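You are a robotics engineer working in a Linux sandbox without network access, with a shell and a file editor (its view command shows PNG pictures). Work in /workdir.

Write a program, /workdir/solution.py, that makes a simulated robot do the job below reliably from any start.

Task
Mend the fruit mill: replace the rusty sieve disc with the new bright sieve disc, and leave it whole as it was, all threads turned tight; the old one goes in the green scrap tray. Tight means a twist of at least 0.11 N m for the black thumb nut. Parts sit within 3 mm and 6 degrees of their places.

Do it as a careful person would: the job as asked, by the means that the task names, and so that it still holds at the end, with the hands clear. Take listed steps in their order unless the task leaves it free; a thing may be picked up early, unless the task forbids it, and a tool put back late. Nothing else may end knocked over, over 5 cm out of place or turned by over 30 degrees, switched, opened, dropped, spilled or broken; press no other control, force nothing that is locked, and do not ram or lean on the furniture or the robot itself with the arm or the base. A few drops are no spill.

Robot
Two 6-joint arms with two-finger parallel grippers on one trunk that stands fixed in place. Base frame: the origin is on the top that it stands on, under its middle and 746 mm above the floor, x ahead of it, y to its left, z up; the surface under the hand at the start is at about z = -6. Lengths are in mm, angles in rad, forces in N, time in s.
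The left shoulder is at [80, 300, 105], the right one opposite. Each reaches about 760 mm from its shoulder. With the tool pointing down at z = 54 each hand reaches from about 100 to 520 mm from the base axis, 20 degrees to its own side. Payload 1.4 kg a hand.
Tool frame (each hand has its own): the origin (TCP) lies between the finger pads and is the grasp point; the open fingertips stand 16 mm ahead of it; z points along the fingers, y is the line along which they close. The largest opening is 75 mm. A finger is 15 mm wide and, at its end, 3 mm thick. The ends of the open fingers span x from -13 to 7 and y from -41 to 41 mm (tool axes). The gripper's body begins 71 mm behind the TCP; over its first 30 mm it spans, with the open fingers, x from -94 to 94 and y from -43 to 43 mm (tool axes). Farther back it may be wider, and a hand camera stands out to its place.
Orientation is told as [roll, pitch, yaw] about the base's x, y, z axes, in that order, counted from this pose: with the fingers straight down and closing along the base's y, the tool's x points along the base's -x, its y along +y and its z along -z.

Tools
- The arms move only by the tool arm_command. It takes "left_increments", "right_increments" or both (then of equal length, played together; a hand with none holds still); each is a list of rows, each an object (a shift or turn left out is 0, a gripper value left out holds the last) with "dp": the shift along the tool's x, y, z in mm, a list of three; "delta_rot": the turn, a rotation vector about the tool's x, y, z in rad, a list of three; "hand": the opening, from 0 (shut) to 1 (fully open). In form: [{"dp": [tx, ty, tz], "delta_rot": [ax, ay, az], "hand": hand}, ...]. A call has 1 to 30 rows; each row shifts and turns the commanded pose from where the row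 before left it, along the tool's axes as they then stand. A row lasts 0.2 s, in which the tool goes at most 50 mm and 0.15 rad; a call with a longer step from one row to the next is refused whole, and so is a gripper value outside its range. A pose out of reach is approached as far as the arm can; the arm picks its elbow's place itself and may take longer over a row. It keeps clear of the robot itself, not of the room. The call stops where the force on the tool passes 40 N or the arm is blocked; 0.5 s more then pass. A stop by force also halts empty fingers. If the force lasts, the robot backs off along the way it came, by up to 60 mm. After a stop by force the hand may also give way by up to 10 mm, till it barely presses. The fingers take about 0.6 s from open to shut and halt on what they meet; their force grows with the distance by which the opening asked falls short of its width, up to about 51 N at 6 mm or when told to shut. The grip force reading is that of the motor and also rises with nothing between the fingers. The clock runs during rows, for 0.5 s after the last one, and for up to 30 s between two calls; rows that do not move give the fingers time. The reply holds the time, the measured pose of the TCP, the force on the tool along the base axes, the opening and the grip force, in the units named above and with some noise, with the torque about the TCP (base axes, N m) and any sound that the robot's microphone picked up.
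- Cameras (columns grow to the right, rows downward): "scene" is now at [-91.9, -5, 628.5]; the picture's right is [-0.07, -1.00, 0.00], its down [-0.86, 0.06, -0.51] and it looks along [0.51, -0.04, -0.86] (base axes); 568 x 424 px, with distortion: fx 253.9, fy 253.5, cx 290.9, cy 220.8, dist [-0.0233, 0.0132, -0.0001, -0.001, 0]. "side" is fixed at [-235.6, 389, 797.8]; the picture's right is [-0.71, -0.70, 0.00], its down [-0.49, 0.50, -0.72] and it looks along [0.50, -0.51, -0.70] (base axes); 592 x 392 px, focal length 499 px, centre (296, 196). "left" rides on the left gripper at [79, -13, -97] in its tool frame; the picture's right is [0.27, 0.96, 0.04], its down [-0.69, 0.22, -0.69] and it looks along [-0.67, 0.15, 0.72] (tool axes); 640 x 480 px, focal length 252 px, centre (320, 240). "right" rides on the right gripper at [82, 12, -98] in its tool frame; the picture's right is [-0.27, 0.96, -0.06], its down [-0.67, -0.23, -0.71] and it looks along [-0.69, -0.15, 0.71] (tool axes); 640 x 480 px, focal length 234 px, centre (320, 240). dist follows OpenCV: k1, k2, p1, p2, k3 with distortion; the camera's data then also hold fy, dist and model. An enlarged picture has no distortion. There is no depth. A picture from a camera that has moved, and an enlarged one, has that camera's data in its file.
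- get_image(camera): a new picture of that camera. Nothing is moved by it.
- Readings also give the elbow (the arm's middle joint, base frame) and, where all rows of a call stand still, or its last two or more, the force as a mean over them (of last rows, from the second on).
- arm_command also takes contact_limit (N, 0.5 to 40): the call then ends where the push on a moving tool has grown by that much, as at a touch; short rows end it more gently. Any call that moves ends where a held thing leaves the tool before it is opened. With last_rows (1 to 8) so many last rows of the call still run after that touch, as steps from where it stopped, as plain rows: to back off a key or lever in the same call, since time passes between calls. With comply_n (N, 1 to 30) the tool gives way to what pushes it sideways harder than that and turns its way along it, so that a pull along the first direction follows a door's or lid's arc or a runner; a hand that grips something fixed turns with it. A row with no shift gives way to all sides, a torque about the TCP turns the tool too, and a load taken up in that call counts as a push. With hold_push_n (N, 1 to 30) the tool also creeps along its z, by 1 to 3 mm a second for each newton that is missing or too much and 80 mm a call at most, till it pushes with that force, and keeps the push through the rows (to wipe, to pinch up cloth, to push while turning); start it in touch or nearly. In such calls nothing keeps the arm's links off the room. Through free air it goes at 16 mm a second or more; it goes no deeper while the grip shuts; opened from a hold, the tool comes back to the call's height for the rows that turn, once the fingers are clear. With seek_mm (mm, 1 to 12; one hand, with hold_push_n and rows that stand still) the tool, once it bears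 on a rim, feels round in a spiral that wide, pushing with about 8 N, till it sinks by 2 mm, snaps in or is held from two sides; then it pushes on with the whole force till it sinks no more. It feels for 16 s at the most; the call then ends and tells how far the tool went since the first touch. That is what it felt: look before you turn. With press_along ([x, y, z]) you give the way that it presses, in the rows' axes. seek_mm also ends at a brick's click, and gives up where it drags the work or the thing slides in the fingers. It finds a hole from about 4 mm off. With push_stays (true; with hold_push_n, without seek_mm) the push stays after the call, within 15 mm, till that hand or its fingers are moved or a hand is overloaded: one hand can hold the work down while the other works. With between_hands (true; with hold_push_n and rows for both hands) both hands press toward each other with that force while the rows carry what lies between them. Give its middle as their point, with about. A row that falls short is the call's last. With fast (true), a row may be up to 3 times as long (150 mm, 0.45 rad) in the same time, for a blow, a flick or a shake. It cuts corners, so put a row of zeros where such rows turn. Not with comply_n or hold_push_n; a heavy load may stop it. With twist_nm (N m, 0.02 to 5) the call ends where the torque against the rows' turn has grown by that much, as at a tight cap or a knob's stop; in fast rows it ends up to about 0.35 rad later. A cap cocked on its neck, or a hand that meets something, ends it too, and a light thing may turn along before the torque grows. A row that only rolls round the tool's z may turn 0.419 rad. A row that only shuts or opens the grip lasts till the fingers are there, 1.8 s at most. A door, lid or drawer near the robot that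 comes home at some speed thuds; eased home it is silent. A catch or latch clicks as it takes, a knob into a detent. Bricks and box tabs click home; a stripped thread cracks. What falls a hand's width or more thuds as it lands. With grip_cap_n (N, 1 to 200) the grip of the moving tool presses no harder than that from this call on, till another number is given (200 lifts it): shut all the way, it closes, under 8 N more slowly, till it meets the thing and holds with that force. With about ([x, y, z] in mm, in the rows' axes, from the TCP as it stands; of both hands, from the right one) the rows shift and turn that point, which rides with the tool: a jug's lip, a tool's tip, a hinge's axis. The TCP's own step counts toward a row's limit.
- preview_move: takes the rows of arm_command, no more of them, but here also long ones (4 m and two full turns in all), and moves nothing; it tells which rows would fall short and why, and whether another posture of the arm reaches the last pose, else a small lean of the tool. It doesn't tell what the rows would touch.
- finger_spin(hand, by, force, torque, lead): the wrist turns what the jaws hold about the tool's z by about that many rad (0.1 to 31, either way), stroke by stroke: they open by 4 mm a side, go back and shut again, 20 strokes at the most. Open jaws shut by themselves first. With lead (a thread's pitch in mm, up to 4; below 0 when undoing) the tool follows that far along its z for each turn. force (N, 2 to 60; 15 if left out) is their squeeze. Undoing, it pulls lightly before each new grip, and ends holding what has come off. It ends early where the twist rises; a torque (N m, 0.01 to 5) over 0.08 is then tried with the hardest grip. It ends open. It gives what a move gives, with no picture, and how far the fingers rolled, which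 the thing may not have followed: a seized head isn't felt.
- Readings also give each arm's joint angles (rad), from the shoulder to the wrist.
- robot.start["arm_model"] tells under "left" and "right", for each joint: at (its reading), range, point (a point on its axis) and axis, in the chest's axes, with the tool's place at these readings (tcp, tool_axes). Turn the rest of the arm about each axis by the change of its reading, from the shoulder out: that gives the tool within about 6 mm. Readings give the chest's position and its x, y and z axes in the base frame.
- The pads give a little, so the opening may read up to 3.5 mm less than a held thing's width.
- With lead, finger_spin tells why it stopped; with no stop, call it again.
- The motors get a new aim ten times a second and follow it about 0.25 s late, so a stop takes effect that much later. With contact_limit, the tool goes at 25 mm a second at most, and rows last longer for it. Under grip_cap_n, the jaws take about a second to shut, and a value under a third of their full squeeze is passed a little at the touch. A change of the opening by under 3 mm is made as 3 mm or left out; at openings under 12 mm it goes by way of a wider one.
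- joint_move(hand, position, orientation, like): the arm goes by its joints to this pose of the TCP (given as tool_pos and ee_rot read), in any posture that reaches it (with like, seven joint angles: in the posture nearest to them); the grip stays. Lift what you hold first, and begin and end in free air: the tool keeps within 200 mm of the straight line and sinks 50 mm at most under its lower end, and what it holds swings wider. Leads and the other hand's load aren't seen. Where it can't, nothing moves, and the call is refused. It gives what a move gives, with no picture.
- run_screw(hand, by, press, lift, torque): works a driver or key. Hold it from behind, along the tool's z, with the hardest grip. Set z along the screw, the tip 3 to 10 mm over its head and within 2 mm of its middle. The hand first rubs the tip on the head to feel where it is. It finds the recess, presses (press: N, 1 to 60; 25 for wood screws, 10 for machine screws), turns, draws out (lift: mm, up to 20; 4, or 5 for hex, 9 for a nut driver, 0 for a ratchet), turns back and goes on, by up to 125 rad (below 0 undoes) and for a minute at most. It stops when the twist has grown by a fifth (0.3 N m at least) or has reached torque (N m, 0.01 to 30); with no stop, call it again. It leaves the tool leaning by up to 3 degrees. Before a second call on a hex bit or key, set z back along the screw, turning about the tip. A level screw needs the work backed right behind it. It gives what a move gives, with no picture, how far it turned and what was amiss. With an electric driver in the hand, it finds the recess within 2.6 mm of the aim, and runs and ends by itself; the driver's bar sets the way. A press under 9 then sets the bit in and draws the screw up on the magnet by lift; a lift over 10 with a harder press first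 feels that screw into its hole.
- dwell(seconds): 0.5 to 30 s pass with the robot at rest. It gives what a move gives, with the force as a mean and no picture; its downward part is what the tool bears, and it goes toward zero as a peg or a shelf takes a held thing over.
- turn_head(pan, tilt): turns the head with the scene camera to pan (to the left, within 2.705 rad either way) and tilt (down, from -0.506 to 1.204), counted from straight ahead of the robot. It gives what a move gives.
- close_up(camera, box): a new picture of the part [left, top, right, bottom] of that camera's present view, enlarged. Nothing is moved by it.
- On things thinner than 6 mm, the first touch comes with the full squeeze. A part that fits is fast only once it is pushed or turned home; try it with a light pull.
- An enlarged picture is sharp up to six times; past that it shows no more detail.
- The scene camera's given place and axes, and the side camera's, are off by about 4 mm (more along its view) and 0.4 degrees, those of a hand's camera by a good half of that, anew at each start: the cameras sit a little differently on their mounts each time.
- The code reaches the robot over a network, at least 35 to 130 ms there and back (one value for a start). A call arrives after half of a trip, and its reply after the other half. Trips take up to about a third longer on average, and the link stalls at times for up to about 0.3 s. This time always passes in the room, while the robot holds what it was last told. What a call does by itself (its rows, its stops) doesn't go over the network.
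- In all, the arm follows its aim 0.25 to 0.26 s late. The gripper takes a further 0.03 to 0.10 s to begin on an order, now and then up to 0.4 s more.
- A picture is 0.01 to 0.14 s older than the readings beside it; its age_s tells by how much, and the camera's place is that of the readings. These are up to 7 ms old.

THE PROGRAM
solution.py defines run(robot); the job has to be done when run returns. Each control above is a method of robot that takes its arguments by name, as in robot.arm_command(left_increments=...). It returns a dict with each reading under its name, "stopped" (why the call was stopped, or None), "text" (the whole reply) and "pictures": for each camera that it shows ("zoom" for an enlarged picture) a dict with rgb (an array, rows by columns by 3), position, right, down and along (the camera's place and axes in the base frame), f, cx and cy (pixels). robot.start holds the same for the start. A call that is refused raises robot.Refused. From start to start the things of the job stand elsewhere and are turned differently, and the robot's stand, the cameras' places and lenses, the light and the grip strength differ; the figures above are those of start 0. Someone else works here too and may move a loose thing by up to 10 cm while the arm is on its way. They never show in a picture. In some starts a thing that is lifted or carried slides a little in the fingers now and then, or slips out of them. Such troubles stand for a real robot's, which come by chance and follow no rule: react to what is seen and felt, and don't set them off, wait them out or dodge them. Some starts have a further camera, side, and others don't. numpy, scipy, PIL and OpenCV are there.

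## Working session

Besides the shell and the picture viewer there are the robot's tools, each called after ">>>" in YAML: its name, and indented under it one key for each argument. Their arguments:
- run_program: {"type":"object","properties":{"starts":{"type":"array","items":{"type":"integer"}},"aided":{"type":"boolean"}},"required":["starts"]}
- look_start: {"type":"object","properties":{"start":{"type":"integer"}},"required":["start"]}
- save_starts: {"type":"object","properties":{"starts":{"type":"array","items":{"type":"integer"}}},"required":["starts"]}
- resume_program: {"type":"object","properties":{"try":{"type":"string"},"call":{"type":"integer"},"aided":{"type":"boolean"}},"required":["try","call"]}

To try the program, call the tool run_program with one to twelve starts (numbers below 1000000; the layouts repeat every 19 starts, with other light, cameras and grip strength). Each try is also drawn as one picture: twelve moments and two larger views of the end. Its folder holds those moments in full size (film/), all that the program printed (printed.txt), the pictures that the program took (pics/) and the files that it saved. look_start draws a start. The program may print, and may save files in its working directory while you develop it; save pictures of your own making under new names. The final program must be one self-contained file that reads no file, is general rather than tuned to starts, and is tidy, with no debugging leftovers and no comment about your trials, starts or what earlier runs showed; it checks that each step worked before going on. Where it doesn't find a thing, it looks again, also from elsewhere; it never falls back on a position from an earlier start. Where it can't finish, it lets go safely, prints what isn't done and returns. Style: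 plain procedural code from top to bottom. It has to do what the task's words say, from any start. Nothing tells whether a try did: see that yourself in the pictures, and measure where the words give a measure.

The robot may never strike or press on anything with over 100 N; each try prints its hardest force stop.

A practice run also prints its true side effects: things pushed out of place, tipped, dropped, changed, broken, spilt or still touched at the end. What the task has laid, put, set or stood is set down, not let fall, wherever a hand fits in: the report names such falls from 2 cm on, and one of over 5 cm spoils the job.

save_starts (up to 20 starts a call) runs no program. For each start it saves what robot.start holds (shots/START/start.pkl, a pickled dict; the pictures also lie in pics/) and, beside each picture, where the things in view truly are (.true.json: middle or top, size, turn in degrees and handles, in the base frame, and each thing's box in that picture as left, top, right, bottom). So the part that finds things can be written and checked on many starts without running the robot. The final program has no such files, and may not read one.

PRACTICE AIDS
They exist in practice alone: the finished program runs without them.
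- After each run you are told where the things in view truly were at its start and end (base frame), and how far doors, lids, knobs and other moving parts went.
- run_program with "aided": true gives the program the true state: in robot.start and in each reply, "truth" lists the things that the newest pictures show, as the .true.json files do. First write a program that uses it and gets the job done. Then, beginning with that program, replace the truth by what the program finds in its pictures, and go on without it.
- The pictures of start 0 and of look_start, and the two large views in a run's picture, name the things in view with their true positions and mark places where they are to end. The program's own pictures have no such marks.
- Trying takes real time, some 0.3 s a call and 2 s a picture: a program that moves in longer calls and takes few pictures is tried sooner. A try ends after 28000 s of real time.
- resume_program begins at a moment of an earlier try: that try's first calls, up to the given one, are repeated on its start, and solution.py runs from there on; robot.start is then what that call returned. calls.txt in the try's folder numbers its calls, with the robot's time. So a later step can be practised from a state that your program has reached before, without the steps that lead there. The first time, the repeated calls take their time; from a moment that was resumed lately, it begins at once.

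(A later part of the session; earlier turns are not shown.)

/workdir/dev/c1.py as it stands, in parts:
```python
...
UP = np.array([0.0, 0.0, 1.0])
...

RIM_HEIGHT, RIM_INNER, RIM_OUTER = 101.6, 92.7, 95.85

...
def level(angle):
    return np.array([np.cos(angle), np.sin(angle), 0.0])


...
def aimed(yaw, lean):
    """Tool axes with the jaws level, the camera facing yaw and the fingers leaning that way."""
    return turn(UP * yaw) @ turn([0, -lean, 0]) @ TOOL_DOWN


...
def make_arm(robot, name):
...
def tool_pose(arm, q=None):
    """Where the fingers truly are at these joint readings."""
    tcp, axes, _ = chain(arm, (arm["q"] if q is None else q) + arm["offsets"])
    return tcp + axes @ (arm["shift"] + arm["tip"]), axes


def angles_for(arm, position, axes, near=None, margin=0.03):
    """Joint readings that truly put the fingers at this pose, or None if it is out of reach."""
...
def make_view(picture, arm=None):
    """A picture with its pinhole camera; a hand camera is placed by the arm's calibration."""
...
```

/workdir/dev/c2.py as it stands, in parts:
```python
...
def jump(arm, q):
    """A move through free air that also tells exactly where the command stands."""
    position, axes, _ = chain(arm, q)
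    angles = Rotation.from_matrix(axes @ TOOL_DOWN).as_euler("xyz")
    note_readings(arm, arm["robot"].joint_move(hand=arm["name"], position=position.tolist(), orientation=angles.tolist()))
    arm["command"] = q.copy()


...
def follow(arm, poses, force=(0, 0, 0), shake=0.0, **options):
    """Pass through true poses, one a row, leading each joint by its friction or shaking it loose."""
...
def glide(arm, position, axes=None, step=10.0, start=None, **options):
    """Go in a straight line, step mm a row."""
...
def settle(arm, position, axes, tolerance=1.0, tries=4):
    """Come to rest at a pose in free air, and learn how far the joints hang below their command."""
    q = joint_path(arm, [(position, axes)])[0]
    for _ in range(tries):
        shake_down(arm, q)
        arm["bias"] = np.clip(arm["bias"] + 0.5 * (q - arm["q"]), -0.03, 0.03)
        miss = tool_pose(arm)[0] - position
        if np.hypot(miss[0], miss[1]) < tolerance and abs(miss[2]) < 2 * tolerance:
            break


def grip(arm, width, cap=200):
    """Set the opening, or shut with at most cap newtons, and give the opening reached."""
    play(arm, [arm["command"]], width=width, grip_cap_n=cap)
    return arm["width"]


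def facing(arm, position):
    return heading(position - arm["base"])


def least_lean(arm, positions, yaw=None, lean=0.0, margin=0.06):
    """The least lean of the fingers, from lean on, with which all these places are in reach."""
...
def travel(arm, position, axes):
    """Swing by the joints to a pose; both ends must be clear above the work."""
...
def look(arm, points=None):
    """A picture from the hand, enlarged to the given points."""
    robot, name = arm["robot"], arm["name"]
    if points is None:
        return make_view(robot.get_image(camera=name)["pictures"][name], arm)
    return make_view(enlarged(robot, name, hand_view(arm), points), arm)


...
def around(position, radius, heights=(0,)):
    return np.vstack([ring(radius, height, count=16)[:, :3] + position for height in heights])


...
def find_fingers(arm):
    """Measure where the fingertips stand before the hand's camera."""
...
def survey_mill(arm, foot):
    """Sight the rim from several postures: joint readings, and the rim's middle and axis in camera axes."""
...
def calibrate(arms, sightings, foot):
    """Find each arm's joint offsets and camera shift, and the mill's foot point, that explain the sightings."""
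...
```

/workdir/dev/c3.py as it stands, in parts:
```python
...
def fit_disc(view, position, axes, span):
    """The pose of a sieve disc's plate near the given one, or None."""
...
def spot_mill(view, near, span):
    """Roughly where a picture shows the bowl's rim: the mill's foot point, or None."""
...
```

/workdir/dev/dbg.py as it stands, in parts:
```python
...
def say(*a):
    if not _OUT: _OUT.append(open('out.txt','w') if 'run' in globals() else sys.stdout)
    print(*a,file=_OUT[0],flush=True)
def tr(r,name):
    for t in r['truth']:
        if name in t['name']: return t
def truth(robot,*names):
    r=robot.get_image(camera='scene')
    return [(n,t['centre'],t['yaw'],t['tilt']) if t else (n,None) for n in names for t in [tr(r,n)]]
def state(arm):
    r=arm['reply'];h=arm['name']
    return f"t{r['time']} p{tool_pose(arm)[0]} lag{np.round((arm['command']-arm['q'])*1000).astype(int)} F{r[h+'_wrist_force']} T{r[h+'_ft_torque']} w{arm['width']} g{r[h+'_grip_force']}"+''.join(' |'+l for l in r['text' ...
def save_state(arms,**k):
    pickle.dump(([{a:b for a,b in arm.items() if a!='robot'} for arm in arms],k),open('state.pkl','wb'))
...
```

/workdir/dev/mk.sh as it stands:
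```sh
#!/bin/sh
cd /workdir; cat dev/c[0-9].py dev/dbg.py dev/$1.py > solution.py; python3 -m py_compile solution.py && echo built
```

```bash
cd /workdir; python3 - <<'EOF'
s=open('dev/c1.py').read()
s=s.replace("RIM_HEIGHT, RIM_INNER, RIM_OUTER = 101.6, 92.7, 95.85","RIM_HEIGHT, RIM_INNER, RIM_OUTER = 103.0, 90.7, 93.8")
open('dev/c1.py','w').write(s)
s=open('dev/c2.py').read()
s=s.replace('''arm["bias"] = np.clip(arm["bias"] + 0.5 * (q - arm["q"]), -0.03, 0.03)''','''short = q - arm["q"]
        arm["bias"] = np.clip(arm["bias"] + short * np.clip(np.abs(short) / 0.012, 0.4, 0.9), -0.04, 0.04)''')
open('dev/c2.py','w').write(s)
EOF
cat > dev/e9.py <<'EOF'
import time
def park(arm):
    side=1 if arm['name']=='left' else -1
    return arm['base']+level(side*0.9)*200+UP*215, aimed(side*0.9,0.3)
def hp(point,yaw,lean,depth=10):
    R=aimed(yaw,lean); return point-R[:,2]*depth,R
def over(a,point,yaw=None,lean=0.2):
    yaw=facing(a,point) if yaw is None else yaw
    return hp(point,yaw,least_lean(a,[point+UP*10],yaw,lean))
def rel(a,name):
    t=tr(a['reply'],name)
    if t is None: return None
    p,R=tool_pose(a); return t['centre'],((np.array(t['centre'])-p)@R).round(0),t['tilt']
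def run(robot):
    arms=[make_arm(robot,h) for h in('left','right')]
    s=robot.start; d=np.array(tr(s,'bright')['centre'])
    for a in arms: jump(a,angles_for(a,*park(a)))
    foot=spot_mill(make_view(robot.get_image(camera='scene')['pictures']['scene']),BENCH,400)
    a=arms[0]
    find_fingers(a); a['shift']=-a['tip']
    S=survey_mill(a,foot); foot=calibrate([a],[S],foot); say('true',tr(s,'nut')['centre'],tr(s,'steel')['foot_top_z'],a['shift']+a['tip'])
    p=d-UP*5; A=np.eye(3); yaw=facing(a,p)
    travel(a,*over(a,p-level(yaw)*80+UP*190))
    for k,h in enumerate((70,30,9)):
        v=look(a,around(p,58+(110,25,10)[k])); r=fit_disc(v,p,A,(110,25,10)[k]); say('disc',v['n'],r and (r[0],r[1][:,2]*57.3),rel(a,'bright'))
        if r is None: say(truth(robot,'bright','steel','tray')); return
        p=r[0]; yaw=facing(a,p)
        glide(a,*hp(p+UP*h,yaw,.3),step=(20,8,4)[k],width=46)
        if k: settle(a,*hp(p+UP*h,yaw,.3),tries=2); say('settled',tool_pose(a)[0]-hp(p+UP*h,yaw,.3)[0],a['bias']*1000)
    grip(a,0); say('shut',state(a),rel(a,'bright'))
    P,R=tool_pose(a); held=((p-P)@R,R.T@r[1])
    def check(tag):
        P,R=tool_pose(a); v=look(a,around(P+R@held[0],62)); r=fit_disc(v,P+R@held[0],R@held[1],15)
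        say(tag,state(a),rel(a,'bright'),r and ((r[0]-P)@R,r[1][:,2]@R*57.3))
    check('gripped')
    glide(a,*over(a,p+UP*60,lean=.3),step=15); check('lifted')
    for k in range(3):
        travel(a,*over(a,p+UP*180,lean=.3)); say('up',state(a),rel(a,'bright'))
        travel(a,*over(a,np.array([200,480,170]),lean=.3)); check('away')
        robot.dwell(seconds=8); 
        travel(a,*over(a,np.array([330,150,190]),lean=.3)); check('mid')
    travel(a,*over(a,p+UP*120,lean=.3)); glide(a,*hp(p+UP*25,yaw,.3),step=15); glide(a,*hp(p+UP*2,yaw,.3),step=3,shake=1.5); say('down',state(a),rel(a,'bright'))
    follow(a,[tool_pose(a)]); grip(a,46); glide(a,*hp(p+UP*60,yaw,.3))
    save_state(arms,foot=foot,S=S)
EOF
dev/mk.sh e9
```

```text
built
```

>>> run_program:
  starts: [0,1,2,3,4,5,6,7,8,9,10,11]
  aided: true

```text
start 0: the program ran to its end; ended at 111 s after 54 calls; force stops 0; side effects: none; picture: runs/012_start0/film.png
truly, at the start (base frame, mm): steel fruit mill middle [329.0, -112.0, 57.0], turned -51.0 degrees; bright sieve disc middle [217.0, 179.0, 12.0], turned 43.0 degrees; paddle crank middle [364.0, -154.0, 83.0], turned -51.0 degrees; black thumb nut middle [355.0, -144.0, 115.0], turned -51.0 degrees; rusty sieve disc middle [355.0, -144.0, 37.0], turned -51.0 degrees; scrap top [436.0, -374.0, -2.0], turned -74.0 degrees; green scrap tray middle [436.0, -374.0, 5.0], turned -74.0 degrees; sieve board middle [242.0, 166.0, -1.0], turned -60.0 degrees; fruit mill leaflet middle [667.0, -389.0, 127.0], turned -73.0 degrees
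truly, at the end (base frame, mm): steel fruit mill middle [329.0, -112.0, 57.0], turned -51.0 degrees; bright sieve disc middle [217.0, 179.0, 12.0], turned 43.0 degrees; paddle crank middle [364.0, -154.0, 83.0], turned -51.0 degrees; black thumb nut middle [355.0, -144.0, 115.0], turned -51.0 degrees; rusty sieve disc middle [355.0, -144.0, 37.0], turned -51.0 degrees; scrap top [436.0, -374.0, -2.0], turned -74.0 degrees; sieve board middle [242.0, 166.0, -1.0], turned -60.0 degrees; green scrap tray middle [436.0, -374.0, 5.0], turned -74.0 degrees

start 1: the program ran to its end; ended at 122 s after 56 calls; force stops 0; side effects: none; picture: runs/012_start1/film.png
truly, at the start (base frame, mm): steel fruit mill middle [261.0, 45.0, 59.0], turned -116.0 degrees; bright sieve disc middle [304.0, 334.0, 14.0], turned 88.0 degrees; paddle crank middle [237.0, -5.0, 84.0], turned -116.0 degrees; black thumb nut middle [243.0, 7.0, 117.0], turned -116.0 degrees; rusty sieve disc middle [243.0, 7.0, 39.0], turned -116.0 degrees; scrap top [419.0, -267.0, 0.0], turned -73.0 degrees; green scrap tray middle [419.0, -267.0, 7.0], turned -73.0 degrees; sieve board middle [325.0, 330.0, 0.0], turned -102.0 degrees; fruit mill leaflet middle [636.0, -262.0, 128.0], turned -82.0 degrees
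truly, at the end (base frame, mm): steel fruit mill middle [261.0, 45.0, 59.0], turned -116.0 degrees; bright sieve disc middle [302.0, 334.0, 14.0], turned 83.0 degrees; paddle crank middle [237.0, -5.0, 84.0], turned -116.0 degrees; black thumb nut middle [243.0, 7.0, 117.0], turned -116.0 degrees; rusty sieve disc middle [243.0, 7.0, 39.0], turned -116.0 degrees; scrap top [419.0, -267.0, 0.0], turned -73.0 degrees; sieve board middle [325.0, 330.0, 0.0], turned -102.0 degrees; green scrap tray middle [419.0, -267.0, 7.0], turned -73.0 degrees

start 2: the program ran to its end; ended at 123 s after 56 calls; force stops 0; side effects: none; picture: runs/012_start2/film.png
truly, at the start (base frame, mm): steel fruit mill middle [263.0, -8.0, 55.0], turned -74.0 degrees; bright sieve disc middle [302.0, 263.0, 10.0], turned 55.0 degrees; paddle crank middle [278.0, -61.0, 80.0], turned -74.0 degrees; black thumb nut middle [275.0, -49.0, 115.0], turned -93.0 degrees; rusty sieve disc middle [275.0, -49.0, 35.0], turned -74.0 degrees; scrap top [268.0, -355.0, -4.0], turned -65.0 degrees; fruit mill leaflet middle [538.0, -318.0, 124.0], turned -94.0 degrees; sieve board middle [300.0, 254.0, -4.0], turned -93.0 degrees; green scrap tray middle [268.0, -355.0, 3.0], turned -65.0 degrees
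truly, at the end (base frame, mm): steel fruit mill middle [263.0, -8.0, 55.0], turned -74.0 degrees; bright sieve disc middle [302.0, 262.0, 10.0], turned 57.0 degrees; paddle crank middle [278.0, -61.0, 80.0], turned -74.0 degrees; black thumb nut middle [275.0, -49.0, 115.0], turned -93.0 degrees; rusty sieve disc middle [275.0, -49.0, 35.0], turned -74.0 degrees; scrap top [268.0, -355.0, -4.0], turned -65.0 degrees; sieve board middle [300.0, 254.0, -4.0], turned -93.0 degrees; green scrap tray middle [268.0, -355.0, 3.0], turned -65.0 degrees; fruit mill leaflet middle [538.0, -318.0, 124.0], turned -94.0 degrees

start 3: the program ran to its end; ended at 113 s after 55 calls; force stops 0; side effects: none; picture: runs/012_start3/film.png
truly, at the start (base frame, mm): steel fruit mill middle [299.0, 53.0, 60.0], turned -158.0 degrees; bright sieve disc middle [367.0, 302.0, 15.0], turned -173.0 degrees; paddle crank middle [248.0, 33.0, 86.0], turned -158.0 degrees; black thumb nut middle [260.0, 38.0, 118.0], turned -158.0 degrees; rusty sieve disc middle [260.0, 38.0, 40.0], turned -158.0 degrees; scrap top [271.0, -271.0, 1.0], turned -81.0 degrees; sieve board middle [355.0, 304.0, 2.0], turned -106.0 degrees; fruit mill leaflet middle [574.0, -294.0, 130.0], turned -93.0 degrees; green scrap tray middle [271.0, -271.0, 8.0], turned -81.0 degrees
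truly, at the end (base frame, mm): steel fruit mill middle [299.0, 53.0, 60.0], turned -158.0 degrees; bright sieve disc middle [367.0, 300.0, 15.0], turned -168.0 degrees; paddle crank middle [248.0, 33.0, 86.0], turned -158.0 degrees; black thumb nut middle [260.0, 38.0, 118.0], turned -158.0 degrees; rusty sieve disc middle [260.0, 38.0, 40.0], turned -158.0 degrees; scrap top [271.0, -271.0, 1.0], turned -81.0 degrees; sieve board middle [355.0, 304.0, 2.0], turned -106.0 degrees; green scrap tray middle [271.0, -271.0, 8.0], turned -81.0 degrees; fruit mill leaflet middle [574.0, -294.0, 130.0], turned -93.0 degrees

start 4: the program ran to its end; ended at 120 s after 57 calls; force stops 0; side effects: none; picture: runs/012_start4/film.png
truly, at the start (base frame, mm): steel fruit mill middle [325.0, 57.0, 57.0], turned -117.0 degrees; bright sieve disc middle [357.0, 316.0, 12.0], turned 75.0 degrees; paddle crank middle [300.0, 8.0, 82.0], turned -117.0 degrees; black thumb nut middle [306.0, 19.0, 115.0], turned -117.0 degrees; rusty sieve disc middle [306.0, 19.0, 37.0], turned -117.0 degrees; scrap top [290.0, -263.0, -2.0], turned -119.0 degrees; sieve board middle [376.0, 320.0, -2.0], turned -127.0 degrees; fruit mill leaflet middle [535.0, -294.0, 127.0], turned -106.0 degrees; green scrap tray middle [290.0, -263.0, 5.0], turned -119.0 degrees
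truly, at the end (base frame, mm): steel fruit mill middle [325.0, 57.0, 57.0], turned -117.0 degrees; bright sieve disc middle [356.0, 315.0, 12.0], turned 69.0 degrees; paddle crank middle [300.0, 8.0, 82.0], turned -117.0 degrees; black thumb nut middle [306.0, 19.0, 115.0], turned -117.0 degrees; rusty sieve disc middle [306.0, 19.0, 37.0], turned -117.0 degrees; scrap top [290.0, -263.0, -2.0], turned -119.0 degrees; sieve board middle [376.0, 320.0, -2.0], turned -127.0 degrees; green scrap tray middle [290.0, -263.0, 5.0], turned -119.0 degrees; fruit mill leaflet middle [535.0, -294.0, 127.0], turned -106.0 degrees

start 5: the program ran to its end; ended at 118 s after 56 calls; force stops 0; side effects: none; picture: runs/012_start5/film.png
truly, at the start (base frame, mm): steel fruit mill middle [310.0, 12.0, 62.0], turned -95.0 degrees; bright sieve disc middle [323.0, 295.0, 17.0], turned 77.0 degrees; paddle crank middle [305.0, -43.0, 88.0], turned -95.0 degrees; black thumb nut middle [307.0, -30.0, 121.0], turned -178.0 degrees; rusty sieve disc middle [307.0, -30.0, 42.0], turned -95.0 degrees; scrap top [380.0, -329.0, 3.0], turned -91.0 degrees; green scrap tray middle [380.0, -329.0, 10.0], turned -91.0 degrees; sieve board middle [306.0, 309.0, 4.0], turned -88.0 degrees; fruit mill leaflet middle [641.0, -283.0, 132.0], turned -87.0 degrees
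truly, at the end (base frame, mm): steel fruit mill middle [310.0, 12.0, 62.0], turned -95.0 degrees; bright sieve disc middle [322.0, 295.0, 17.0], turned 75.0 degrees; paddle crank middle [305.0, -43.0, 88.0], turned -95.0 degrees; black thumb nut middle [307.0, -30.0, 121.0], turned -178.0 degrees; rusty sieve disc middle [307.0, -30.0, 42.0], turned -95.0 degrees; scrap top [380.0, -329.0, 3.0], turned -91.0 degrees; sieve board middle [306.0, 309.0, 4.0], turned -88.0 degrees; green scrap tray middle [380.0, -329.0, 10.0], turned -91.0 degrees

start 6: the program ran to its end; ended at 107 s after 56 calls; force stops 0; side effects: none; picture: runs/012_start6/film.png
truly, at the start (base frame, mm): steel fruit mill middle [289.0, 66.0, 57.0], turned -34.0 degrees; bright sieve disc middle [239.0, 374.0, 12.0], turned -165.0 degrees; paddle crank middle [335.0, 35.0, 82.0], turned -34.0 degrees; black thumb nut middle [324.0, 42.0, 115.0], turned 127.0 degrees; rusty sieve disc middle [324.0, 42.0, 37.0], turned -34.0 degrees; scrap top [327.0, -235.0, -2.0], turned -76.0 degrees; green scrap tray middle [327.0, -235.0, 5.0], turned -76.0 degrees; sieve board middle [235.0, 365.0, -2.0], turned -120.0 degrees; fruit mill leaflet middle [608.0, -147.0, 126.0], turned -84.0 degrees
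truly, at the end (base frame, mm): steel fruit mill middle [289.0, 66.0, 57.0], turned -34.0 degrees; bright sieve disc middle [239.0, 374.0, 12.0], turned -165.0 degrees; paddle crank middle [335.0, 35.0, 82.0], turned -34.0 degrees; black thumb nut middle [324.0, 42.0, 115.0], turned 127.0 degrees; rusty sieve disc middle [324.0, 42.0, 37.0], turned -34.0 degrees; scrap top [327.0, -235.0, -2.0], turned -76.0 degrees; sieve board middle [235.0, 365.0, -2.0], turned -120.0 degrees; green scrap tray middle [327.0, -235.0, 5.0], turned -76.0 degrees

start 7: the program ran to its end; ended at 104 s after 57 calls; force stops 0; side effects: none; picture: runs/012_start7/film.png
truly, at the start (base frame, mm): steel fruit mill middle [230.0, -7.0, 57.0], turned -48.0 degrees; bright sieve disc middle [239.0, 298.0, 12.0], turned 42.0 degrees; paddle crank middle [267.0, -48.0, 83.0], turned -48.0 degrees; black thumb nut middle [258.0, -38.0, 115.0], turned -48.0 degrees; rusty sieve disc middle [258.0, -38.0, 37.0], turned -48.0 degrees; scrap top [339.0, -247.0, -2.0], turned -78.0 degrees; green scrap tray middle [339.0, -247.0, 5.0], turned -78.0 degrees; sieve board middle [237.0, 317.0, -1.0], turned -97.0 degrees; fruit mill leaflet middle [602.0, -243.0, 127.0], turned -89.0 degrees
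truly, at the end (base frame, mm): steel fruit mill middle [230.0, -7.0, 57.0], turned -48.0 degrees; bright sieve disc middle [239.0, 298.0, 12.0], turned 42.0 degrees; paddle crank middle [267.0, -48.0, 83.0], turned -48.0 degrees; black thumb nut middle [258.0, -38.0, 115.0], turned -48.0 degrees; rusty sieve disc middle [258.0, -38.0, 37.0], turned -48.0 degrees; scrap top [339.0, -247.0, -2.0], turned -78.0 degrees; sieve board middle [237.0, 317.0, -1.0], turned -97.0 degrees; green scrap tray middle [339.0, -247.0, 5.0], turned -78.0 degrees

start 8: the program ran to its end; ended at 108 s after 52 calls; force stops 0; side effects: none; picture: runs/012_start8/film.png
truly, at the start (base frame, mm): steel fruit mill middle [300.0, -32.0, 54.0], turned -59.0 degrees; bright sieve disc middle [287.0, 275.0, 9.0], turned -115.0 degrees; paddle crank middle [328.0, -79.0, 79.0], turned -59.0 degrees; black thumb nut middle [322.0, -68.0, 113.0], turned 65.0 degrees; rusty sieve disc middle [322.0, -68.0, 34.0], turned -59.0 degrees; scrap top [403.0, -275.0, -5.0], turned -89.0 degrees; green scrap tray middle [403.0, -275.0, 2.0], turned -89.0 degrees; sieve board middle [296.0, 274.0, -5.0], turned -32.0 degrees; fruit mill leaflet middle [649.0, -274.0, 123.0], turned -70.0 degrees
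truly, at the end (base frame, mm): steel fruit mill middle [300.0, -32.0, 54.0], turned -59.0 degrees; bright sieve disc middle [284.0, 274.0, 9.0], turned -118.0 degrees; paddle crank middle [328.0, -79.0, 79.0], turned -59.0 degrees; black thumb nut middle [322.0, -68.0, 113.0], turned 65.0 degrees; rusty sieve disc middle [322.0, -68.0, 34.0], turned -59.0 degrees; scrap top [403.0, -275.0, -5.0], turned -89.0 degrees; sieve board middle [296.0, 274.0, -5.0], turned -32.0 degrees; green scrap tray middle [403.0, -275.0, 2.0], turned -89.0 degrees

start 9: the program ran to its end; ended at 109 s after 57 calls; force stops 0; side effects: none; picture: runs/012_start9/film.png
truly, at the start (base frame, mm): steel fruit mill middle [228.0, 88.0, 57.0], turned -70.0 degrees; bright sieve disc middle [219.0, 403.0, 12.0], turned 135.0 degrees; paddle crank middle [247.0, 36.0, 82.0], turned -70.0 degrees; black thumb nut middle [242.0, 48.0, 115.0], turned -70.0 degrees; rusty sieve disc middle [242.0, 48.0, 37.0], turned -70.0 degrees; scrap top [334.0, -231.0, -2.0], turned -91.0 degrees; green scrap tray middle [334.0, -231.0, 5.0], turned -91.0 degrees; fruit mill leaflet middle [551.0, -167.0, 126.0], turned -90.0 degrees; sieve board middle [233.0, 394.0, -2.0], turned -109.0 degrees
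truly, at the end (base frame, mm): steel fruit mill middle [228.0, 88.0, 57.0], turned -70.0 degrees; bright sieve disc middle [219.0, 403.0, 12.0], turned 135.0 degrees; paddle crank middle [247.0, 36.0, 82.0], turned -70.0 degrees; black thumb nut middle [242.0, 48.0, 115.0], turned -70.0 degrees; rusty sieve disc middle [242.0, 48.0, 37.0], turned -70.0 degrees; scrap top [334.0, -231.0, -2.0], turned -91.0 degrees; sieve board middle [233.0, 394.0, -2.0], turned -109.0 degrees; green scrap tray middle [334.0, -231.0, 5.0], turned -91.0 degrees

start 10: the program ran to its end; ended at 121 s after 56 calls; force stops 0; side effects: none; picture: runs/012_start10/film.png
truly, at the start (base frame, mm): steel fruit mill middle [315.0, 32.0, 58.0], turned -106.0 degrees; bright sieve disc middle [342.0, 329.0, 13.0], turned -178.0 degrees; paddle crank middle [300.0, -21.0, 83.0], turned -106.0 degrees; black thumb nut middle [304.0, -8.0, 118.0], turned -132.0 degrees; rusty sieve disc middle [304.0, -8.0, 38.0], turned -106.0 degrees; scrap top [362.0, -238.0, -1.0], turned -88.0 degrees; sieve board middle [342.0, 308.0, -1.0], turned -88.0 degrees; green scrap tray middle [362.0, -238.0, 6.0], turned -88.0 degrees; fruit mill leaflet middle [615.0, -246.0, 127.0], turned -81.0 degrees
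truly, at the end (base frame, mm): steel fruit mill middle [315.0, 32.0, 58.0], turned -106.0 degrees; bright sieve disc middle [342.0, 330.0, 13.0], turned -178.0 degrees; paddle crank middle [300.0, -21.0, 83.0], turned -106.0 degrees; black thumb nut middle [304.0, -8.0, 118.0], turned -132.0 degrees; rusty sieve disc middle [304.0, -8.0, 38.0], turned -106.0 degrees; scrap top [362.0, -238.0, -1.0], turned -88.0 degrees; sieve board middle [342.0, 308.0, -1.0], turned -88.0 degrees; green scrap tray middle [362.0, -238.0, 6.0], turned -88.0 degrees

start 11: the program ran to its end; ended at 119 s after 56 calls; force stops 0; side effects: none; picture: runs/012_start11/film.png
truly, at the start (base frame, mm): steel fruit mill middle [187.0, 25.0, 56.0], turned -93.0 degrees; bright sieve disc middle [351.0, 310.0, 11.0], turned 143.0 degrees; paddle crank middle [184.0, -30.0, 82.0], turned -93.0 degrees; black thumb nut middle [185.0, -17.0, 116.0], turned 168.0 degrees; rusty sieve disc middle [185.0, -17.0, 36.0], turned -93.0 degrees; scrap top [234.0, -337.0, -3.0], turned -66.0 degrees; sieve board middle [359.0, 291.0, -2.0], turned -130.0 degrees; fruit mill leaflet middle [487.0, -389.0, 126.0], turned -102.0 degrees; green scrap tray middle [234.0, -337.0, 4.0], turned -66.0 degrees
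truly, at the end (base frame, mm): steel fruit mill middle [187.0, 25.0, 56.0], turned -93.0 degrees; bright sieve disc middle [351.0, 311.0, 11.0], turned 147.0 degrees; paddle crank middle [184.0, -30.0, 82.0], turned -93.0 degrees; black thumb nut middle [185.0, -17.0, 116.0], turned 168.0 degrees; rusty sieve disc middle [185.0, -17.0, 36.0], turned -93.0 degrees; scrap top [234.0, -337.0, -3.0], turned -66.0 degrees; sieve board middle [359.0, 291.0, -2.0], turned -130.0 degrees; green scrap tray middle [234.0, -337.0, 4.0], turned -66.0 degrees; fruit mill leaflet middle [487.0, -389.0, 126.0], turned -102.0 degrees
```

```bash
cd /workdir; for d in runs/012_*; do echo $d $(stat -c '%y' $d/solution.py $d/out.txt | cut -c12-19) $(tail -1 $d/calls.txt); done; cat runs/012_start1/out.txt | cut -c1-330; grep -h "calibrated\|^true" runs/012_*/out.txt
```

```text
runs/012_start0 07:26:31 07:27:56 54 110.5 s arm_command
runs/012_start1 07:26:58 07:29:06 56 122.2 s arm_command
runs/012_start10 07:26:58 07:29:07 56 120.9 s arm_command
runs/012_start11 07:26:44 07:28:57 56 118.6 s arm_command
runs/012_start2 07:26:31 07:28:58 56 122.6 s arm_command
runs/012_start3 07:26:44 07:28:42 55 113.2 s arm_command
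runs/012_start4 07:26:43 07:28:48 57 119.8 s arm_command
runs/012_start5 07:26:31 07:28:31 56 117.8 s arm_command
runs/012_start6 07:26:31 07:27:55 56 107.5 s arm_command
runs/012_start7 07:26:58 07:28:21 57 104.4 s arm_command
runs/012_start8 07:26:44 07:28:38 52 108.0 s arm_command
runs/012_start9 07:26:57 07:28:18 57 109.0 s arm_command
fingers [-1.7   3.29  2.33] 0.8604651162790697
survey left 0.15 177
survey left 0.17 113
survey left 0.15 149
survey left 0.17 129
survey left 0.33 109
survey left 0.3 124
survey left 0.33 130
calibrated [242.55  12.02  -3.58] [(array([-1.52,  0.16, -0.12,  3.06,  0.47,  1.94]), array([ 3.41, -2.96, -0.46]))] 0.53 1.65
true [243.0, 7.0, 117.0] [-4.0, 122.0] [1.71 0.33 1.87]
disc 130 (array([288.66, 345.09,   7.59]), array([ 0.57, -0.9 , 57.29])) ([304.0, 334.0, 14.0], array([-39.,   6., 208.]), 0)
disc 129 (array([289.38, 341.38,   7.8 ]), array([ 0.54, -0.83, 57.29])) ([304.0, 334.0, 14.0], array([  3., -14.,  73.]), 0)
settled [-0.09  0.37 -0.49] [ 0.08 -2.78 -1.76  1.29 -1.9   1.21]
disc 124 (array([289.45, 340.86,   7.83]), array([ 0.49, -0.71, 57.29])) ([304.0, 334.0, 14.0], array([ -6., -10.,  36.]), 0)
settled [ 0.16 -0.45 -0.34] [-1.06 -3.22 -1.99  1.88 -2.65  0.04]
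shut t53.7 p[286.7  339.89  26.05] lag[-3 -4 -2  3 -4 -2] F[0.3, 0.4, -0.9] T[0.02, -0.03, 0.0] w20.5 g53.3 ([303.0, 334.0, 14.0], array([-11.,  -9.,  16.]), 0)
gripped t53.7 p[286.7  339.89  26.05] lag[-3 -4 -2  3 -4 -2] F[0.3, 0.4, -0.9] T[0.02, -0.03, 0.0] w20.5 g53.3 ([303.0, 334.0, 14.0], array([-11.,  -9.,  16.]), 0) (array([ 2.69,  0.67, 18.35]), array([-17.31,  -0.7 , -54.62]))
lifted t55.8 p[286.72 340.75  77.02] lag[ 0 -1 -6  7 -2  4] F[-0.4, -0.9, -1.8] T[0.02, -0.06, 0.03] w20.5 g52.9 ([303.0, 335.0, 65.0], array([-11.,  -8.,  16.]), 0) (array([ 2.39,  0.34, 18.33]), array([-17.31,  -0.73, -54.62]))
up t58.0 p[286.05 340.29 195.04] lag[ -3   9 -22  18  -6  -1] F[-4.1, -1.9, -5.6] T[0.02, -0.06, 0.03] w20.5 g53.4 ([301.0, 334.0, 183.0], array([-9., -9., 16.]), 1)
away t60.6 p[197.94 475.63 180.09] lag[ -9 -11   8 -15  -5   9] F[1.9, 1.7, 2.6] T[-0.04, 0.03, -0.07] w20.5 g52.5 ([217.0, 475.0, 166.0], array([ -7., -15.,  17.]), 1) (array([ 2.44,  0.55, 18.46]), array([-17.26,  -0.67, -54.63]))
mid t73.6 p[326.91 153.82 199.42] lag[  9   5 -11   5   2  -7] F[-1.6, 1.2, -2.2] T[-0.03, 0.0, 0.01] w20.2 g53.2 ([335.0, 146.0, 187.0], array([-7., -3., 15.]), 0) (array([ 3.49,  0.44, 18.19]), array([-17.23,  -0.29, -54.65]))
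up t76.2 p[291.08 338.57 198.74] lag[-13 -13  10   7  -4   4] F[3.4, -0.7, 2.7] T[-0.01, -0.03, -0.06] w20.2 g52.9 ([306.0, 332.0, 186.0], array([-9., -9., 16.]), 1)
away t78.9 p[197.93 476.01 179.41] lag[ -8 -14   7 -14  -4  10] F[2.3, 3.1, 2.6] T[-0.03, 0.06, -0.02] w20.2 g53.1 ([217.0, 475.0, 165.0], array([ -7., -16.,  17.]), 2) (array([ 3.41,  1.08, 18.35]), array([-17.11,  -0.31, -54.69]))
mid t91.8 p[327.06 152.36 199.05] lag[ 6  0 -7  4  3 -8] F[-3.3, 2.6, -3.8] T[-0.06, -0.02, 0.03] w20.2 g53.2 ([335.0, 145.0, 187.0], array([-6., -3., 15.]), 0) (array([ 3.52,  0.38, 18.  ]), array([-17.11,  -0.34, -54.68]))
up t94.4 p[290.92 340.74 198.58] lag[ -4 -16  12   5  -4   4] F[3.9, -0.2, 1.9] T[0.05, -0.05, -0.03] w20.2 g53.0 ([306.0, 335.0, 186.0], array([-9., -8., 16.]), 1)
away t97.0 p[198.51 477.8  180.64] lag[ -5 -23  19 -18  -5   9] F[3.2, 1.3, 3.4] T[-0.05, 0.09, 0.04] w20.2 g53.7 ([217.0, 477.0, 167.0], array([ -7., -15.,  16.]), 2) (array([ 3.34,  0.38, 18.04]), array([-17.15,  -0.22, -54.67]))
mid t109.9 p[326.08 152.24 198.53] lag[  4   6 -16   9   3 -12] F[-4.3, 3.8, -4.8] T[-0.06, -0.03, 0.02] w20.2 g53.3 ([334.0, 144.0, 186.0], array([-7., -3., 15.]), 1) (array([ 3.34,  0.5 , 18.18]), array([-17.17,  -0.26, -54.67]))
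down t117.6 p[286.13 339.78  25.23] lag[ -3  18   6 -18  -2   3] F[-5.7, -0.5, 3.7] T[0.26, 0.08, 0.06] w20.2 g52.8 ([302.0, 334.0, 14.0], array([-11.,  -8.,  15.]), 0)
calibrated [ 359.46 -143.08   -5.47] [(array([ 1.19,  0.31, -0.24, -0.76,  2.64,  0.13]), array([ 0.8 , -0.43, -1.34]))] 0.38 1.29
true [355.0, -144.0, 115.0] [-6.0, 120.0] [0.54 0.02 1.77]
calibrated [242.55  12.02  -3.58] [(array([-1.52,  0.16, -0.12,  3.06,  0.47,  1.94]), array([ 3.41, -2.96, -0.46]))] 0.53 1.65
true [243.0, 7.0, 117.0] [-4.0, 122.0] [1.71 0.33 1.87]
calibrated [313.32  -4.05  -3.01] [(array([-0.4 , -0.2 , -0.21, -1.24, -0.46, -0.76]), array([1.46, 0.48, 1.64]))] 0.63 3.13
true [304.0, -8.0, 118.0] [-5.0, 121.0] [ 0.6  -0.09  0.3 ]
calibrated [193.48 -20.03  -6.24] [(array([ 1.77, -0.1 , -0.16, -3.22, -0.87, -2.03]), array([ 3.02, -2.02, -1.27]))] 0.57 1.93
true [185.0, -17.0, 116.0] [-7.0, 119.0] [0.8  0.77 1.84]
calibrated [272.19 -46.9   -6.76] [(array([-1.02, -0.09, -0.07,  2.69, -0.55,  1.99]), array([ 2.55,  0.33, -0.09]))] 0.56 1.47
true [275.0, -49.0, 115.0] [-8.0, 118.0] [ 1.74 -0.03  2.61]
calibrated [260.8   41.3   -1.92] [(array([ 1.55, -0.31,  0.06, -0.55,  3.02, -1.72]), array([-1.28,  0.68,  1.04]))] 0.5 1.43
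true [260.0, 38.0, 118.0] [-3.0, 123.0] [1.7  0.74 1.51]
calibrated [296.63  19.78  -6.91] [(array([-0.78,  0.38,  0.25,  3.11, -1.26,  2.01]), array([ 1.8 ,  0.2 , -0.45]))] 0.59 1.85
true [306.0, 19.0, 115.0] [-6.0, 120.0] [2.14 0.45 2.18]
calibrated [315.75 -32.23  -1.92] [(array([ 0.99, -0.34, -0.05, -3.46, -0.92, -1.97]), array([ 0.09, -2.  ,  0.79]))] 0.54 1.57
true [307.0, -30.0, 121.0] [-1.0, 125.0] [1.36 0.28 1.04]
calibrated [318.61  41.81  -5.61] [(array([ 0.81,  0.29, -0.  ,  0.75, -0.01, -3.59]), array([-0.35,  2.31,  1.36]))] 0.56 1.33
true [324.0, 42.0, 115.0] [-6.0, 120.0] [0.96 0.43 0.21]
calibrated [252.43 -33.91  -4.42] [(array([-0.38,  0.21, -0.04,  2.64,  0.23,  1.12]), array([ 2.03, -2.21, -0.08]))] 0.52 1.67
true [258.0, -38.0, 115.0] [-6.0, 120.0] [1.97 0.07 2.36]
calibrated [325.49 -70.26 -12.37] [(array([ 0.89,  0.56, -0.1 , -1.97,  0.41,  1.34]), array([ 2.11,  0.29, -2.1 ]))] 0.59 2.54
true [322.0, -68.0, 113.0] [-9.0, 117.0] [3.27 1.2  0.58]
calibrated [237.82  50.38  -7.32] [(array([-0.77,  0.37,  0.1 ,  1.94, -0.33, -0.4 ]), array([ 1.31,  3.62, -0.43]))] 0.4 1.21
true [242.0, 48.0, 115.0] [-6.0, 120.0] [ 2.06 -0.18  2.42]
```

```bash
cd /workdir; cp -r runs/012_* keep/; for n in 0 7; do echo == $n; grep -v "^survey\|^calib\|^true\|^fing" runs/012_start$n/out.txt | cut -c1-420 | head -14; done; for n in 2 3 4 5 8 10 11; do echo == $n; grep "STOP\|settled" runs/012_start$n/out.txt | cut -c1-200; grep "^gripped\|^lifted\|^away\|^mid" runs/012_start$n/out.txt | sed -E 's/ p\[.* w([0-9.]+) g[0-9.]+/ w\1/; s/\(\[.*\]\), [0-9]+\) //; s/array//g; s/  */ /g' | tr '\n' ';' | cut -c1-900; echo; done
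```

```text
== 0
disc 130 (array([222.39, 189.73,   1.48]), array([ 0.93, -1.85, 57.26])) ([217.0, 179.0, 12.0], array([ 28.,  -0., 211.]), 0)
disc 129 (array([221.18, 183.2 ,   4.86]), array([ 0.51, -1.1 , 57.29])) ([217.0, 179.0, 12.0], array([ 12., -14.,  67.]), 0)
STOP None ["left hand out of reach, approached as far as the arm can: row 5 (row 5: the arm would meet the robot's body; short by 5.0 mm and 0.0 rad)", "left joints allow a turn about the tool's z of: [0.0, -2.269]"]
settled [-1.18 -0.99 -0.86] [-32.11 -40.    33.58 -32.1  -18.56 -28.93]
disc 121 (array([221.89, 182.81,   5.05]), array([ 0.34, -1.15, 57.29])) ([217.0, 179.0, 12.0], array([ 6., -5., 31.]), 0)
STOP None ["left hand out of reach, approached as far as the arm can: row 3 (row 3: the arm would meet the robot's body; short by 3.0 mm and 0.0 rad)", "left joints allow a turn about the tool's z of: [0.0, -2.269]"]
STOP None ["left hand out of reach, approached as far as the arm can: row 1 (row 1: the arm would meet the robot's body; short by 12.0 mm and 0.052 rad)", "left joints allow a turn about the tool's z of: [0.0, -2.269]"]
STOP None ["left hand out of reach, approached as far as the arm can: row 1 (row 1: the arm would meet the robot's body; short by 13.0 mm and 0.052 rad)", "left joints allow a turn about the tool's z of: [0.0, -2.269]"]
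settled [-1.3  -0.08 11.11] [-40. -40.  40. -40. -40. -40.]
shut t43.0 p[218.69 184.26  35.82] lag[ 1  1  4 -3  2  5] F[-0.9, -0.8, 2.8] T[0.09, 0.05, 0.05] w0.0 g38.0 ([217.0, 179.0, 12.0], array([ 5., -5., 23.]), 0)
gripped t43.0 p[218.69 184.26  35.82] lag[ 1  1  4 -3  2  5] F[-0.9, -0.8, 2.8] T[0.09, 0.05, 0.05] w0.0 g38.0 ([217.0, 179.0, 12.0], array([ 5., -5., 23.]), 0) (array([ 4.81,  0.16, 30.81]), array([-16.01,  -0.22, -55.02]))
STOP None ["left hand out of reach, approached as far as the arm can: row 1 (row 1: the arm would meet the robot's body; short by 18.0 mm and 0.087 rad)", "left joints allow a turn about the tool's z of: [0.0, -2.269]"]
lifted t44.0 p[218.69 184.26  35.82] lag[0 0 0 0 0 0] F[-0.5, -1.6, 2.8] T[0.09, 0.05, 0.04] w0.0 g38.3 ([217.0, 179.0, 12.0], array([ 5., -5., 23.]), 0) (array([ 4.81,  0.16, 30.82]), array([-16.  ,  -0.22, -55.02]))
up t46.4 p[223.49 186.93 180.63] lag[  1  -9 -41  32  -7  -3] F[-1.1, -0.7, -3.2] T[-0.02, -0.09, 0.09] w0.0 g37.6 ([217.0, 179.0, 12.0], array([ 54.,  -7., 160.]), 0)
== 7
disc 129 (array([225.03, 305.84,   2.94]), array([ 1.51, -0.56, 57.28])) ([239.0, 298.0, 12.0], array([ 11.,   5., 215.]), 0)
STOP None ["left hand out of reach, approached as far as the arm can: row 7 (row 7: the arm would meet the robot's body; short by 5.0 mm and 0.0 rad)", "left joints allow a turn about the tool's z of: [0.0, -2.269]"]
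disc 129 (array([227.92, 303.38,   5.65]), array([ 0.65, -0.66, 57.29])) ([239.0, 298.0, 12.0], array([-4., -8., 94.]), 0)
STOP None ["left hand out of reach, approached as far as the arm can: row 1 (row 1: the arm would meet the robot's body; short by 13.0 mm and 0.017 rad)", "left joints allow a turn about the tool's z of: [0.0, -2.269]"]
STOP None ["left hand out of reach, approached as far as the arm can: row 1 (row 1: the arm would meet the robot's body; short by 28.0 mm and 0.035 rad)", "left joints allow a turn about the tool's z of: [0.0, -2.269]"]
STOP None ["left hand out of reach, approached as far as the arm can: row 1 (row 1: the arm would meet the robot's body; short by 36.0 mm and 0.052 rad)", "left joints allow a turn about the tool's z of: [0.0, -2.269]"]
settled [-15.01   1.8   56.03] [ 28.26  40.    40.   -40.     1.37   0.39]
disc 129 (array([226.26, 302.96,   5.63]), array([ 0.95, -0.62, 57.29])) ([239.0, 298.0, 12.0], array([ 1., -8., 94.]), 0)
STOP None ["left hand out of reach, approached as far as the arm can: row 1 (row 1: the arm would meet the robot's body; short by 25.0 mm and 0.07 rad)", "left joints allow a turn about the tool's z of: [0.0, -2.269]"]
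STOP None ["left hand out of reach, approached as far as the arm can: row 1 (row 1: the arm would meet the robot's body; short by 31.0 mm and 0.035 rad)", "left joints allow a turn about the tool's z of: [0.0, -2.269]"]
STOP None ["left hand out of reach, approached as far as the arm can: row 1 (row 1: the arm would meet the robot's body; short by 31.0 mm and 0.035 rad)", "left joints allow a turn about the tool's z of: [0.0, -2.269]"]
settled [-13.36   2.22  77.05] [ 40.    40.    40.   -40.     2.75   0.78]
shut t43.1 p[210.05 305.05 101.33] lag[-2  0  1  0 -1  0] F[0.6, 0.1, 1.8] T[-0.05, 0.07, -0.07] w0.0 g43.5 ([239.0, 298.0, 12.0], array([ 1., -8., 94.]), 0)
gripped t43.1 p[210.05 305.05 101.33] lag[-2  0  1  0 -1  0] F[0.6, 0.1, 1.8] T[-0.05, 0.07, -0.07] w0.0 g43.5 ([239.0, 298.0, 12.0], array([ 1., -8., 94.]), 0) (array([14.58, -2.68, 95.97]), array([-18.79,  -0.76, -54.13]))
== 2
settled [-0.9   0.41 -0.76] [-0.66 -1.02 -2.09 -0.5  -2.97 -2.35]
settled [-0.75 -0.06  0.08] [-1.31 -1.52 -1.35 -2.67 -3.44 -2.38]
gripped t54.2 w19.8 (([ 1.56, -0.03, 18.82]), ([-17.16, -0.5 , -54.67]));lifted t56.3 w19.8 (([ 1.48, 0.22, 18.73]), ([-17.17, -0.29, -54.67]));away t61.8 w19.8 (([ 1.77, 0.76, 18.98]), ([-17.23, -0.28, -54.65]));mid t74.6 w19.6 (([ 1.61, 0.16, 18.67]), ([-17.14, -0.26, -54.68]));away t79.8 w19.6 (([ 1.46, 0.4 , 18.56]), ([-17.12, -0.17, -54.68]));mid t92.7 w19.6 (([ 1.85, 0.14, 18.48]), ([-17.19, -0.14, -54.66]));away t98.0 w19.6 (([ 1.2 , 0.08, 18.39]), ([-17.25, -0.14, -54.64]));mid t110.8 w19.6 (([ 1.67, 0.17, 18.68]), ([-17.23, -0.05, -54.65]));

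== 3
settled [-0.01  0.22 -1.15] [ 0.22 -5.74  2.11 -1.88 -0.35 -0.87]
settled [-0.04  0.53 -0.52] [ 0.36 -6.37  1.96 -1.51 -1.62 -1.78]
gripped t47.9 w20.8 (([ 2.26, -0.17, 18.13]), ([-17. , -0.49, -54.72]));lifted t49.8 w20.8 (([ 2.39, 0.11, 17.96]), ([-17.02, -0.48, -54.71]));away t54.5 w20.8 (([ 2.22, -0.27, 18.14]), ([-17.12, -0.48, -54.68]));mid t67.1 w20.8 (([ 1.98, 0.02, 17.95]), ([-17. , -0.43, -54.72]));away t71.9 w20.5 (([ 2.4 , -0.07, 18.58]), ([-14.89, -0.14, -55.33]));mid t84.6 w20.5 (([ 2.37, -0.78, 18.05]), ([-14.95, -0.16, -55.32]));away t89.4 w20.5 (([ 2.1 , 0.07, 18.34]), ([-14.9 , -0.08, -55.33]));mid t102.0 w20.5 (([ 2.36, -0.19, 18.22]), ([-15. , -0.05, -55.3 ]));

== 4
settled [-0.43  0.21 -1.93] [-0.14 -3.3  -3.14  3.28 -1.24 -1.35]
settled [ 0.06  0.19 -0.45] [ 1.31 -5.14 -2.74  2.84 -1.97 -1.44]
gripped t53.8 w19.7 (([ 2.47, 0.43, 18.25]), ([-17.36, -0.14, -54.61]));lifted t55.6 w19.7 (([ 2.38, 0.06, 18.2 ]), ([-17.42, -0.1 , -54.59]));away t60.5 w19.7 (([ 2.51, 0.32, 18.24]), ([-17.37, -0.13, -54.6 ]));mid t73.0 w19.7 (([ 2.43, 0.3 , 18.27]), ([-17.39, -0.16, -54.6 ]));away t78.2 w19.7 (([ 2.64, 0.32, 18.17]), ([-17.41, -0.11, -54.59]));mid t90.8 w19.7 (([ 2.65, 0.15, 18.16]), ([-17.38, -0.26, -54.6 ]));away t95.8 w19.4 (([ 3.72, 0.57, 22.15]), ([-13.5 , -4.14, -55.53]));mid t108.4 w19.4 None;

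== 5
settled [-0.55 -0.57 -1.06] [-0.76 -2.08  0.4  -0.92 -0.14 -1.1 ]
settled [ 0.07 -0.83 -0.64] [-3.99 -3.73 -0.46 -0.32 -2.66 -4.21]
gripped t52.0 w20.4 (([ 2.39, 0.13, 18.06]), ([-17.16, -0.11, -54.67]));lifted t53.8 w20.4 (([ 2.15, 0.04, 18.19]), ([-17.22, -0.08, -54.65]));away t58.8 w20.4 (([ 2.08, 0.19, 18.13]), ([-17.28, -0.1 , -54.63]));mid t71.5 w20.4 (([ 2.27, -0.08, 17.81]), ([-17.16, -0.14, -54.67]));away t76.5 w20.4 (([ 2.12, 0.23, 18.11]), ([-17.24, -0.13, -54.64]));mid t89.0 w20.4 (([ 2.26, -0.09, 17.99]), ([-17.21, -0.17, -54.65]));away t94.0 w20.4 (([ 2.14, 0.02, 18.12]), ([-17.24, -0.19, -54.65]));mid t106.6 w20.4 (([ 2.01, 0.24, 17.94]), ([-17.2 , -0.19, -54.66]));

== 8
settled [-0.39  1.57 -0.28] [ 2.43 -1.87  1.03 -2.74 -2.18  0.78]
settled [-0.49 -0.55  0.08] [ 1.25 -1.7   1.09 -3.57 -2.49  0.26]
gripped t41.9 w19.8 (([ 1.98, -0.26, 19.17]), ([-17.89, -0.86, -54.43]));lifted t43.7 w19.8 (([ 2.03, 0.05, 18.86]), ([-17.87, -0.81, -54.44]));away t48.9 w19.4 (([ 3.44, -0.71, 21.12]), ([-14.27, 3.39, -55.39]));mid t61.6 w19.4 (([ 3.52, -0.22, 24.01]), ([-17.92, 0.29, -54.43]));away t66.7 w19.4 (([ 3.43, -0.61, 21.06]), ([-14.31, 3.39, -55.38]));mid t79.3 w19.4 (([ 2.4 , -0.5 , 23.49]), ([-13.74, -0.27, -55.63]));away t84.3 w19.4 (([ 3.61, -0.65, 20.92]), ([-14.3 , 3.39, -55.38]));mid t96.9 w19.4 (([ 3.55, -0.6 , 25.94]), ([-13.81, 1.64, -55.59]));

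== 10
settled [-0.59 -0.16 -1.02] [-0.22 -3.53 -2.23  1.7   0.31 -0.1 ]
settled [-0.08  0.24  0.52] [-0.48 -3.9  -0.85 -0.22 -0.88 -0.66]
gripped t53.6 w20.9 (([ 2.4 , 0.27, 19.04]), ([-17.36, -0.49, -54.61]));lifted t55.5 w20.9 (([ 2.47, -0.09, 19.05]), ([-17.42, -0.36, -54.59]));away t60.4 w20.9 (([ 2.42, -0.02, 19.22]), ([-17.43, -0.35, -54.58]));mid t73.2 w20.9 (([ 2.66, 0.18, 19.01]), ([-17.31, -0.4 , -54.62]));away t78.2 w20.9 (([ 2.35, 0.05, 19.47]), ([-17.28, -0.27, -54.63]));mid t91.0 w20.9 (([ 2.33, -0.12, 18.81]), ([-17.37, -0.24, -54.6 ]));away t96.0 w20.9 (([ 2.26, -0.09, 19.5 ]), ([-17.36, -0.19, -54.61]));mid t108.8 w20.9 (([ 2.65, 0.21, 19.24]), ([-17.3 , -0.18, -54.63]));

== 11
settled [-0.43  0.52 -1.88] [ 1.22 -4.48 -1.32  0.61 -0.88  0.02]
settled [-0.46  0.23  0.67] [ 1.43 -2.94 -1.92  0.17 -0.94  0.41]
gripped t52.2 w20.7 (([ 2.05, 0.02, 19.39]), ([-17.68, -0.5 , -54.5 ]));lifted t54.1 w20.7 (([ 1.82, 0.07, 19.55]), ([-17.61, -0.47, -54.52]));away t59.1 w20.7 (([ 2.12, -0. , 19.31]), ([-17.63, -0.36, -54.52]));mid t71.7 w20.7 (([ 2.33, 0.15, 19.66]), ([-17.75, -0.29, -54.48]));away t76.8 w20.7 (([ 2. , 0.11, 19.22]), ([-17.69, -0.28, -54.5 ]));mid t89.4 w20.7 (([ 2.17, 0.02, 19.4 ]), ([-17.61, 0.09, -54.53]));away t94.6 w20.7 (([ 1.63, 0.32, 19.46]), ([-17.65, 0.12, -54.51]));mid t107.2 w20.7 (([ 2.05, -0.12, 19.39]), ([-17.62, 0.11, -54.52]));
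```

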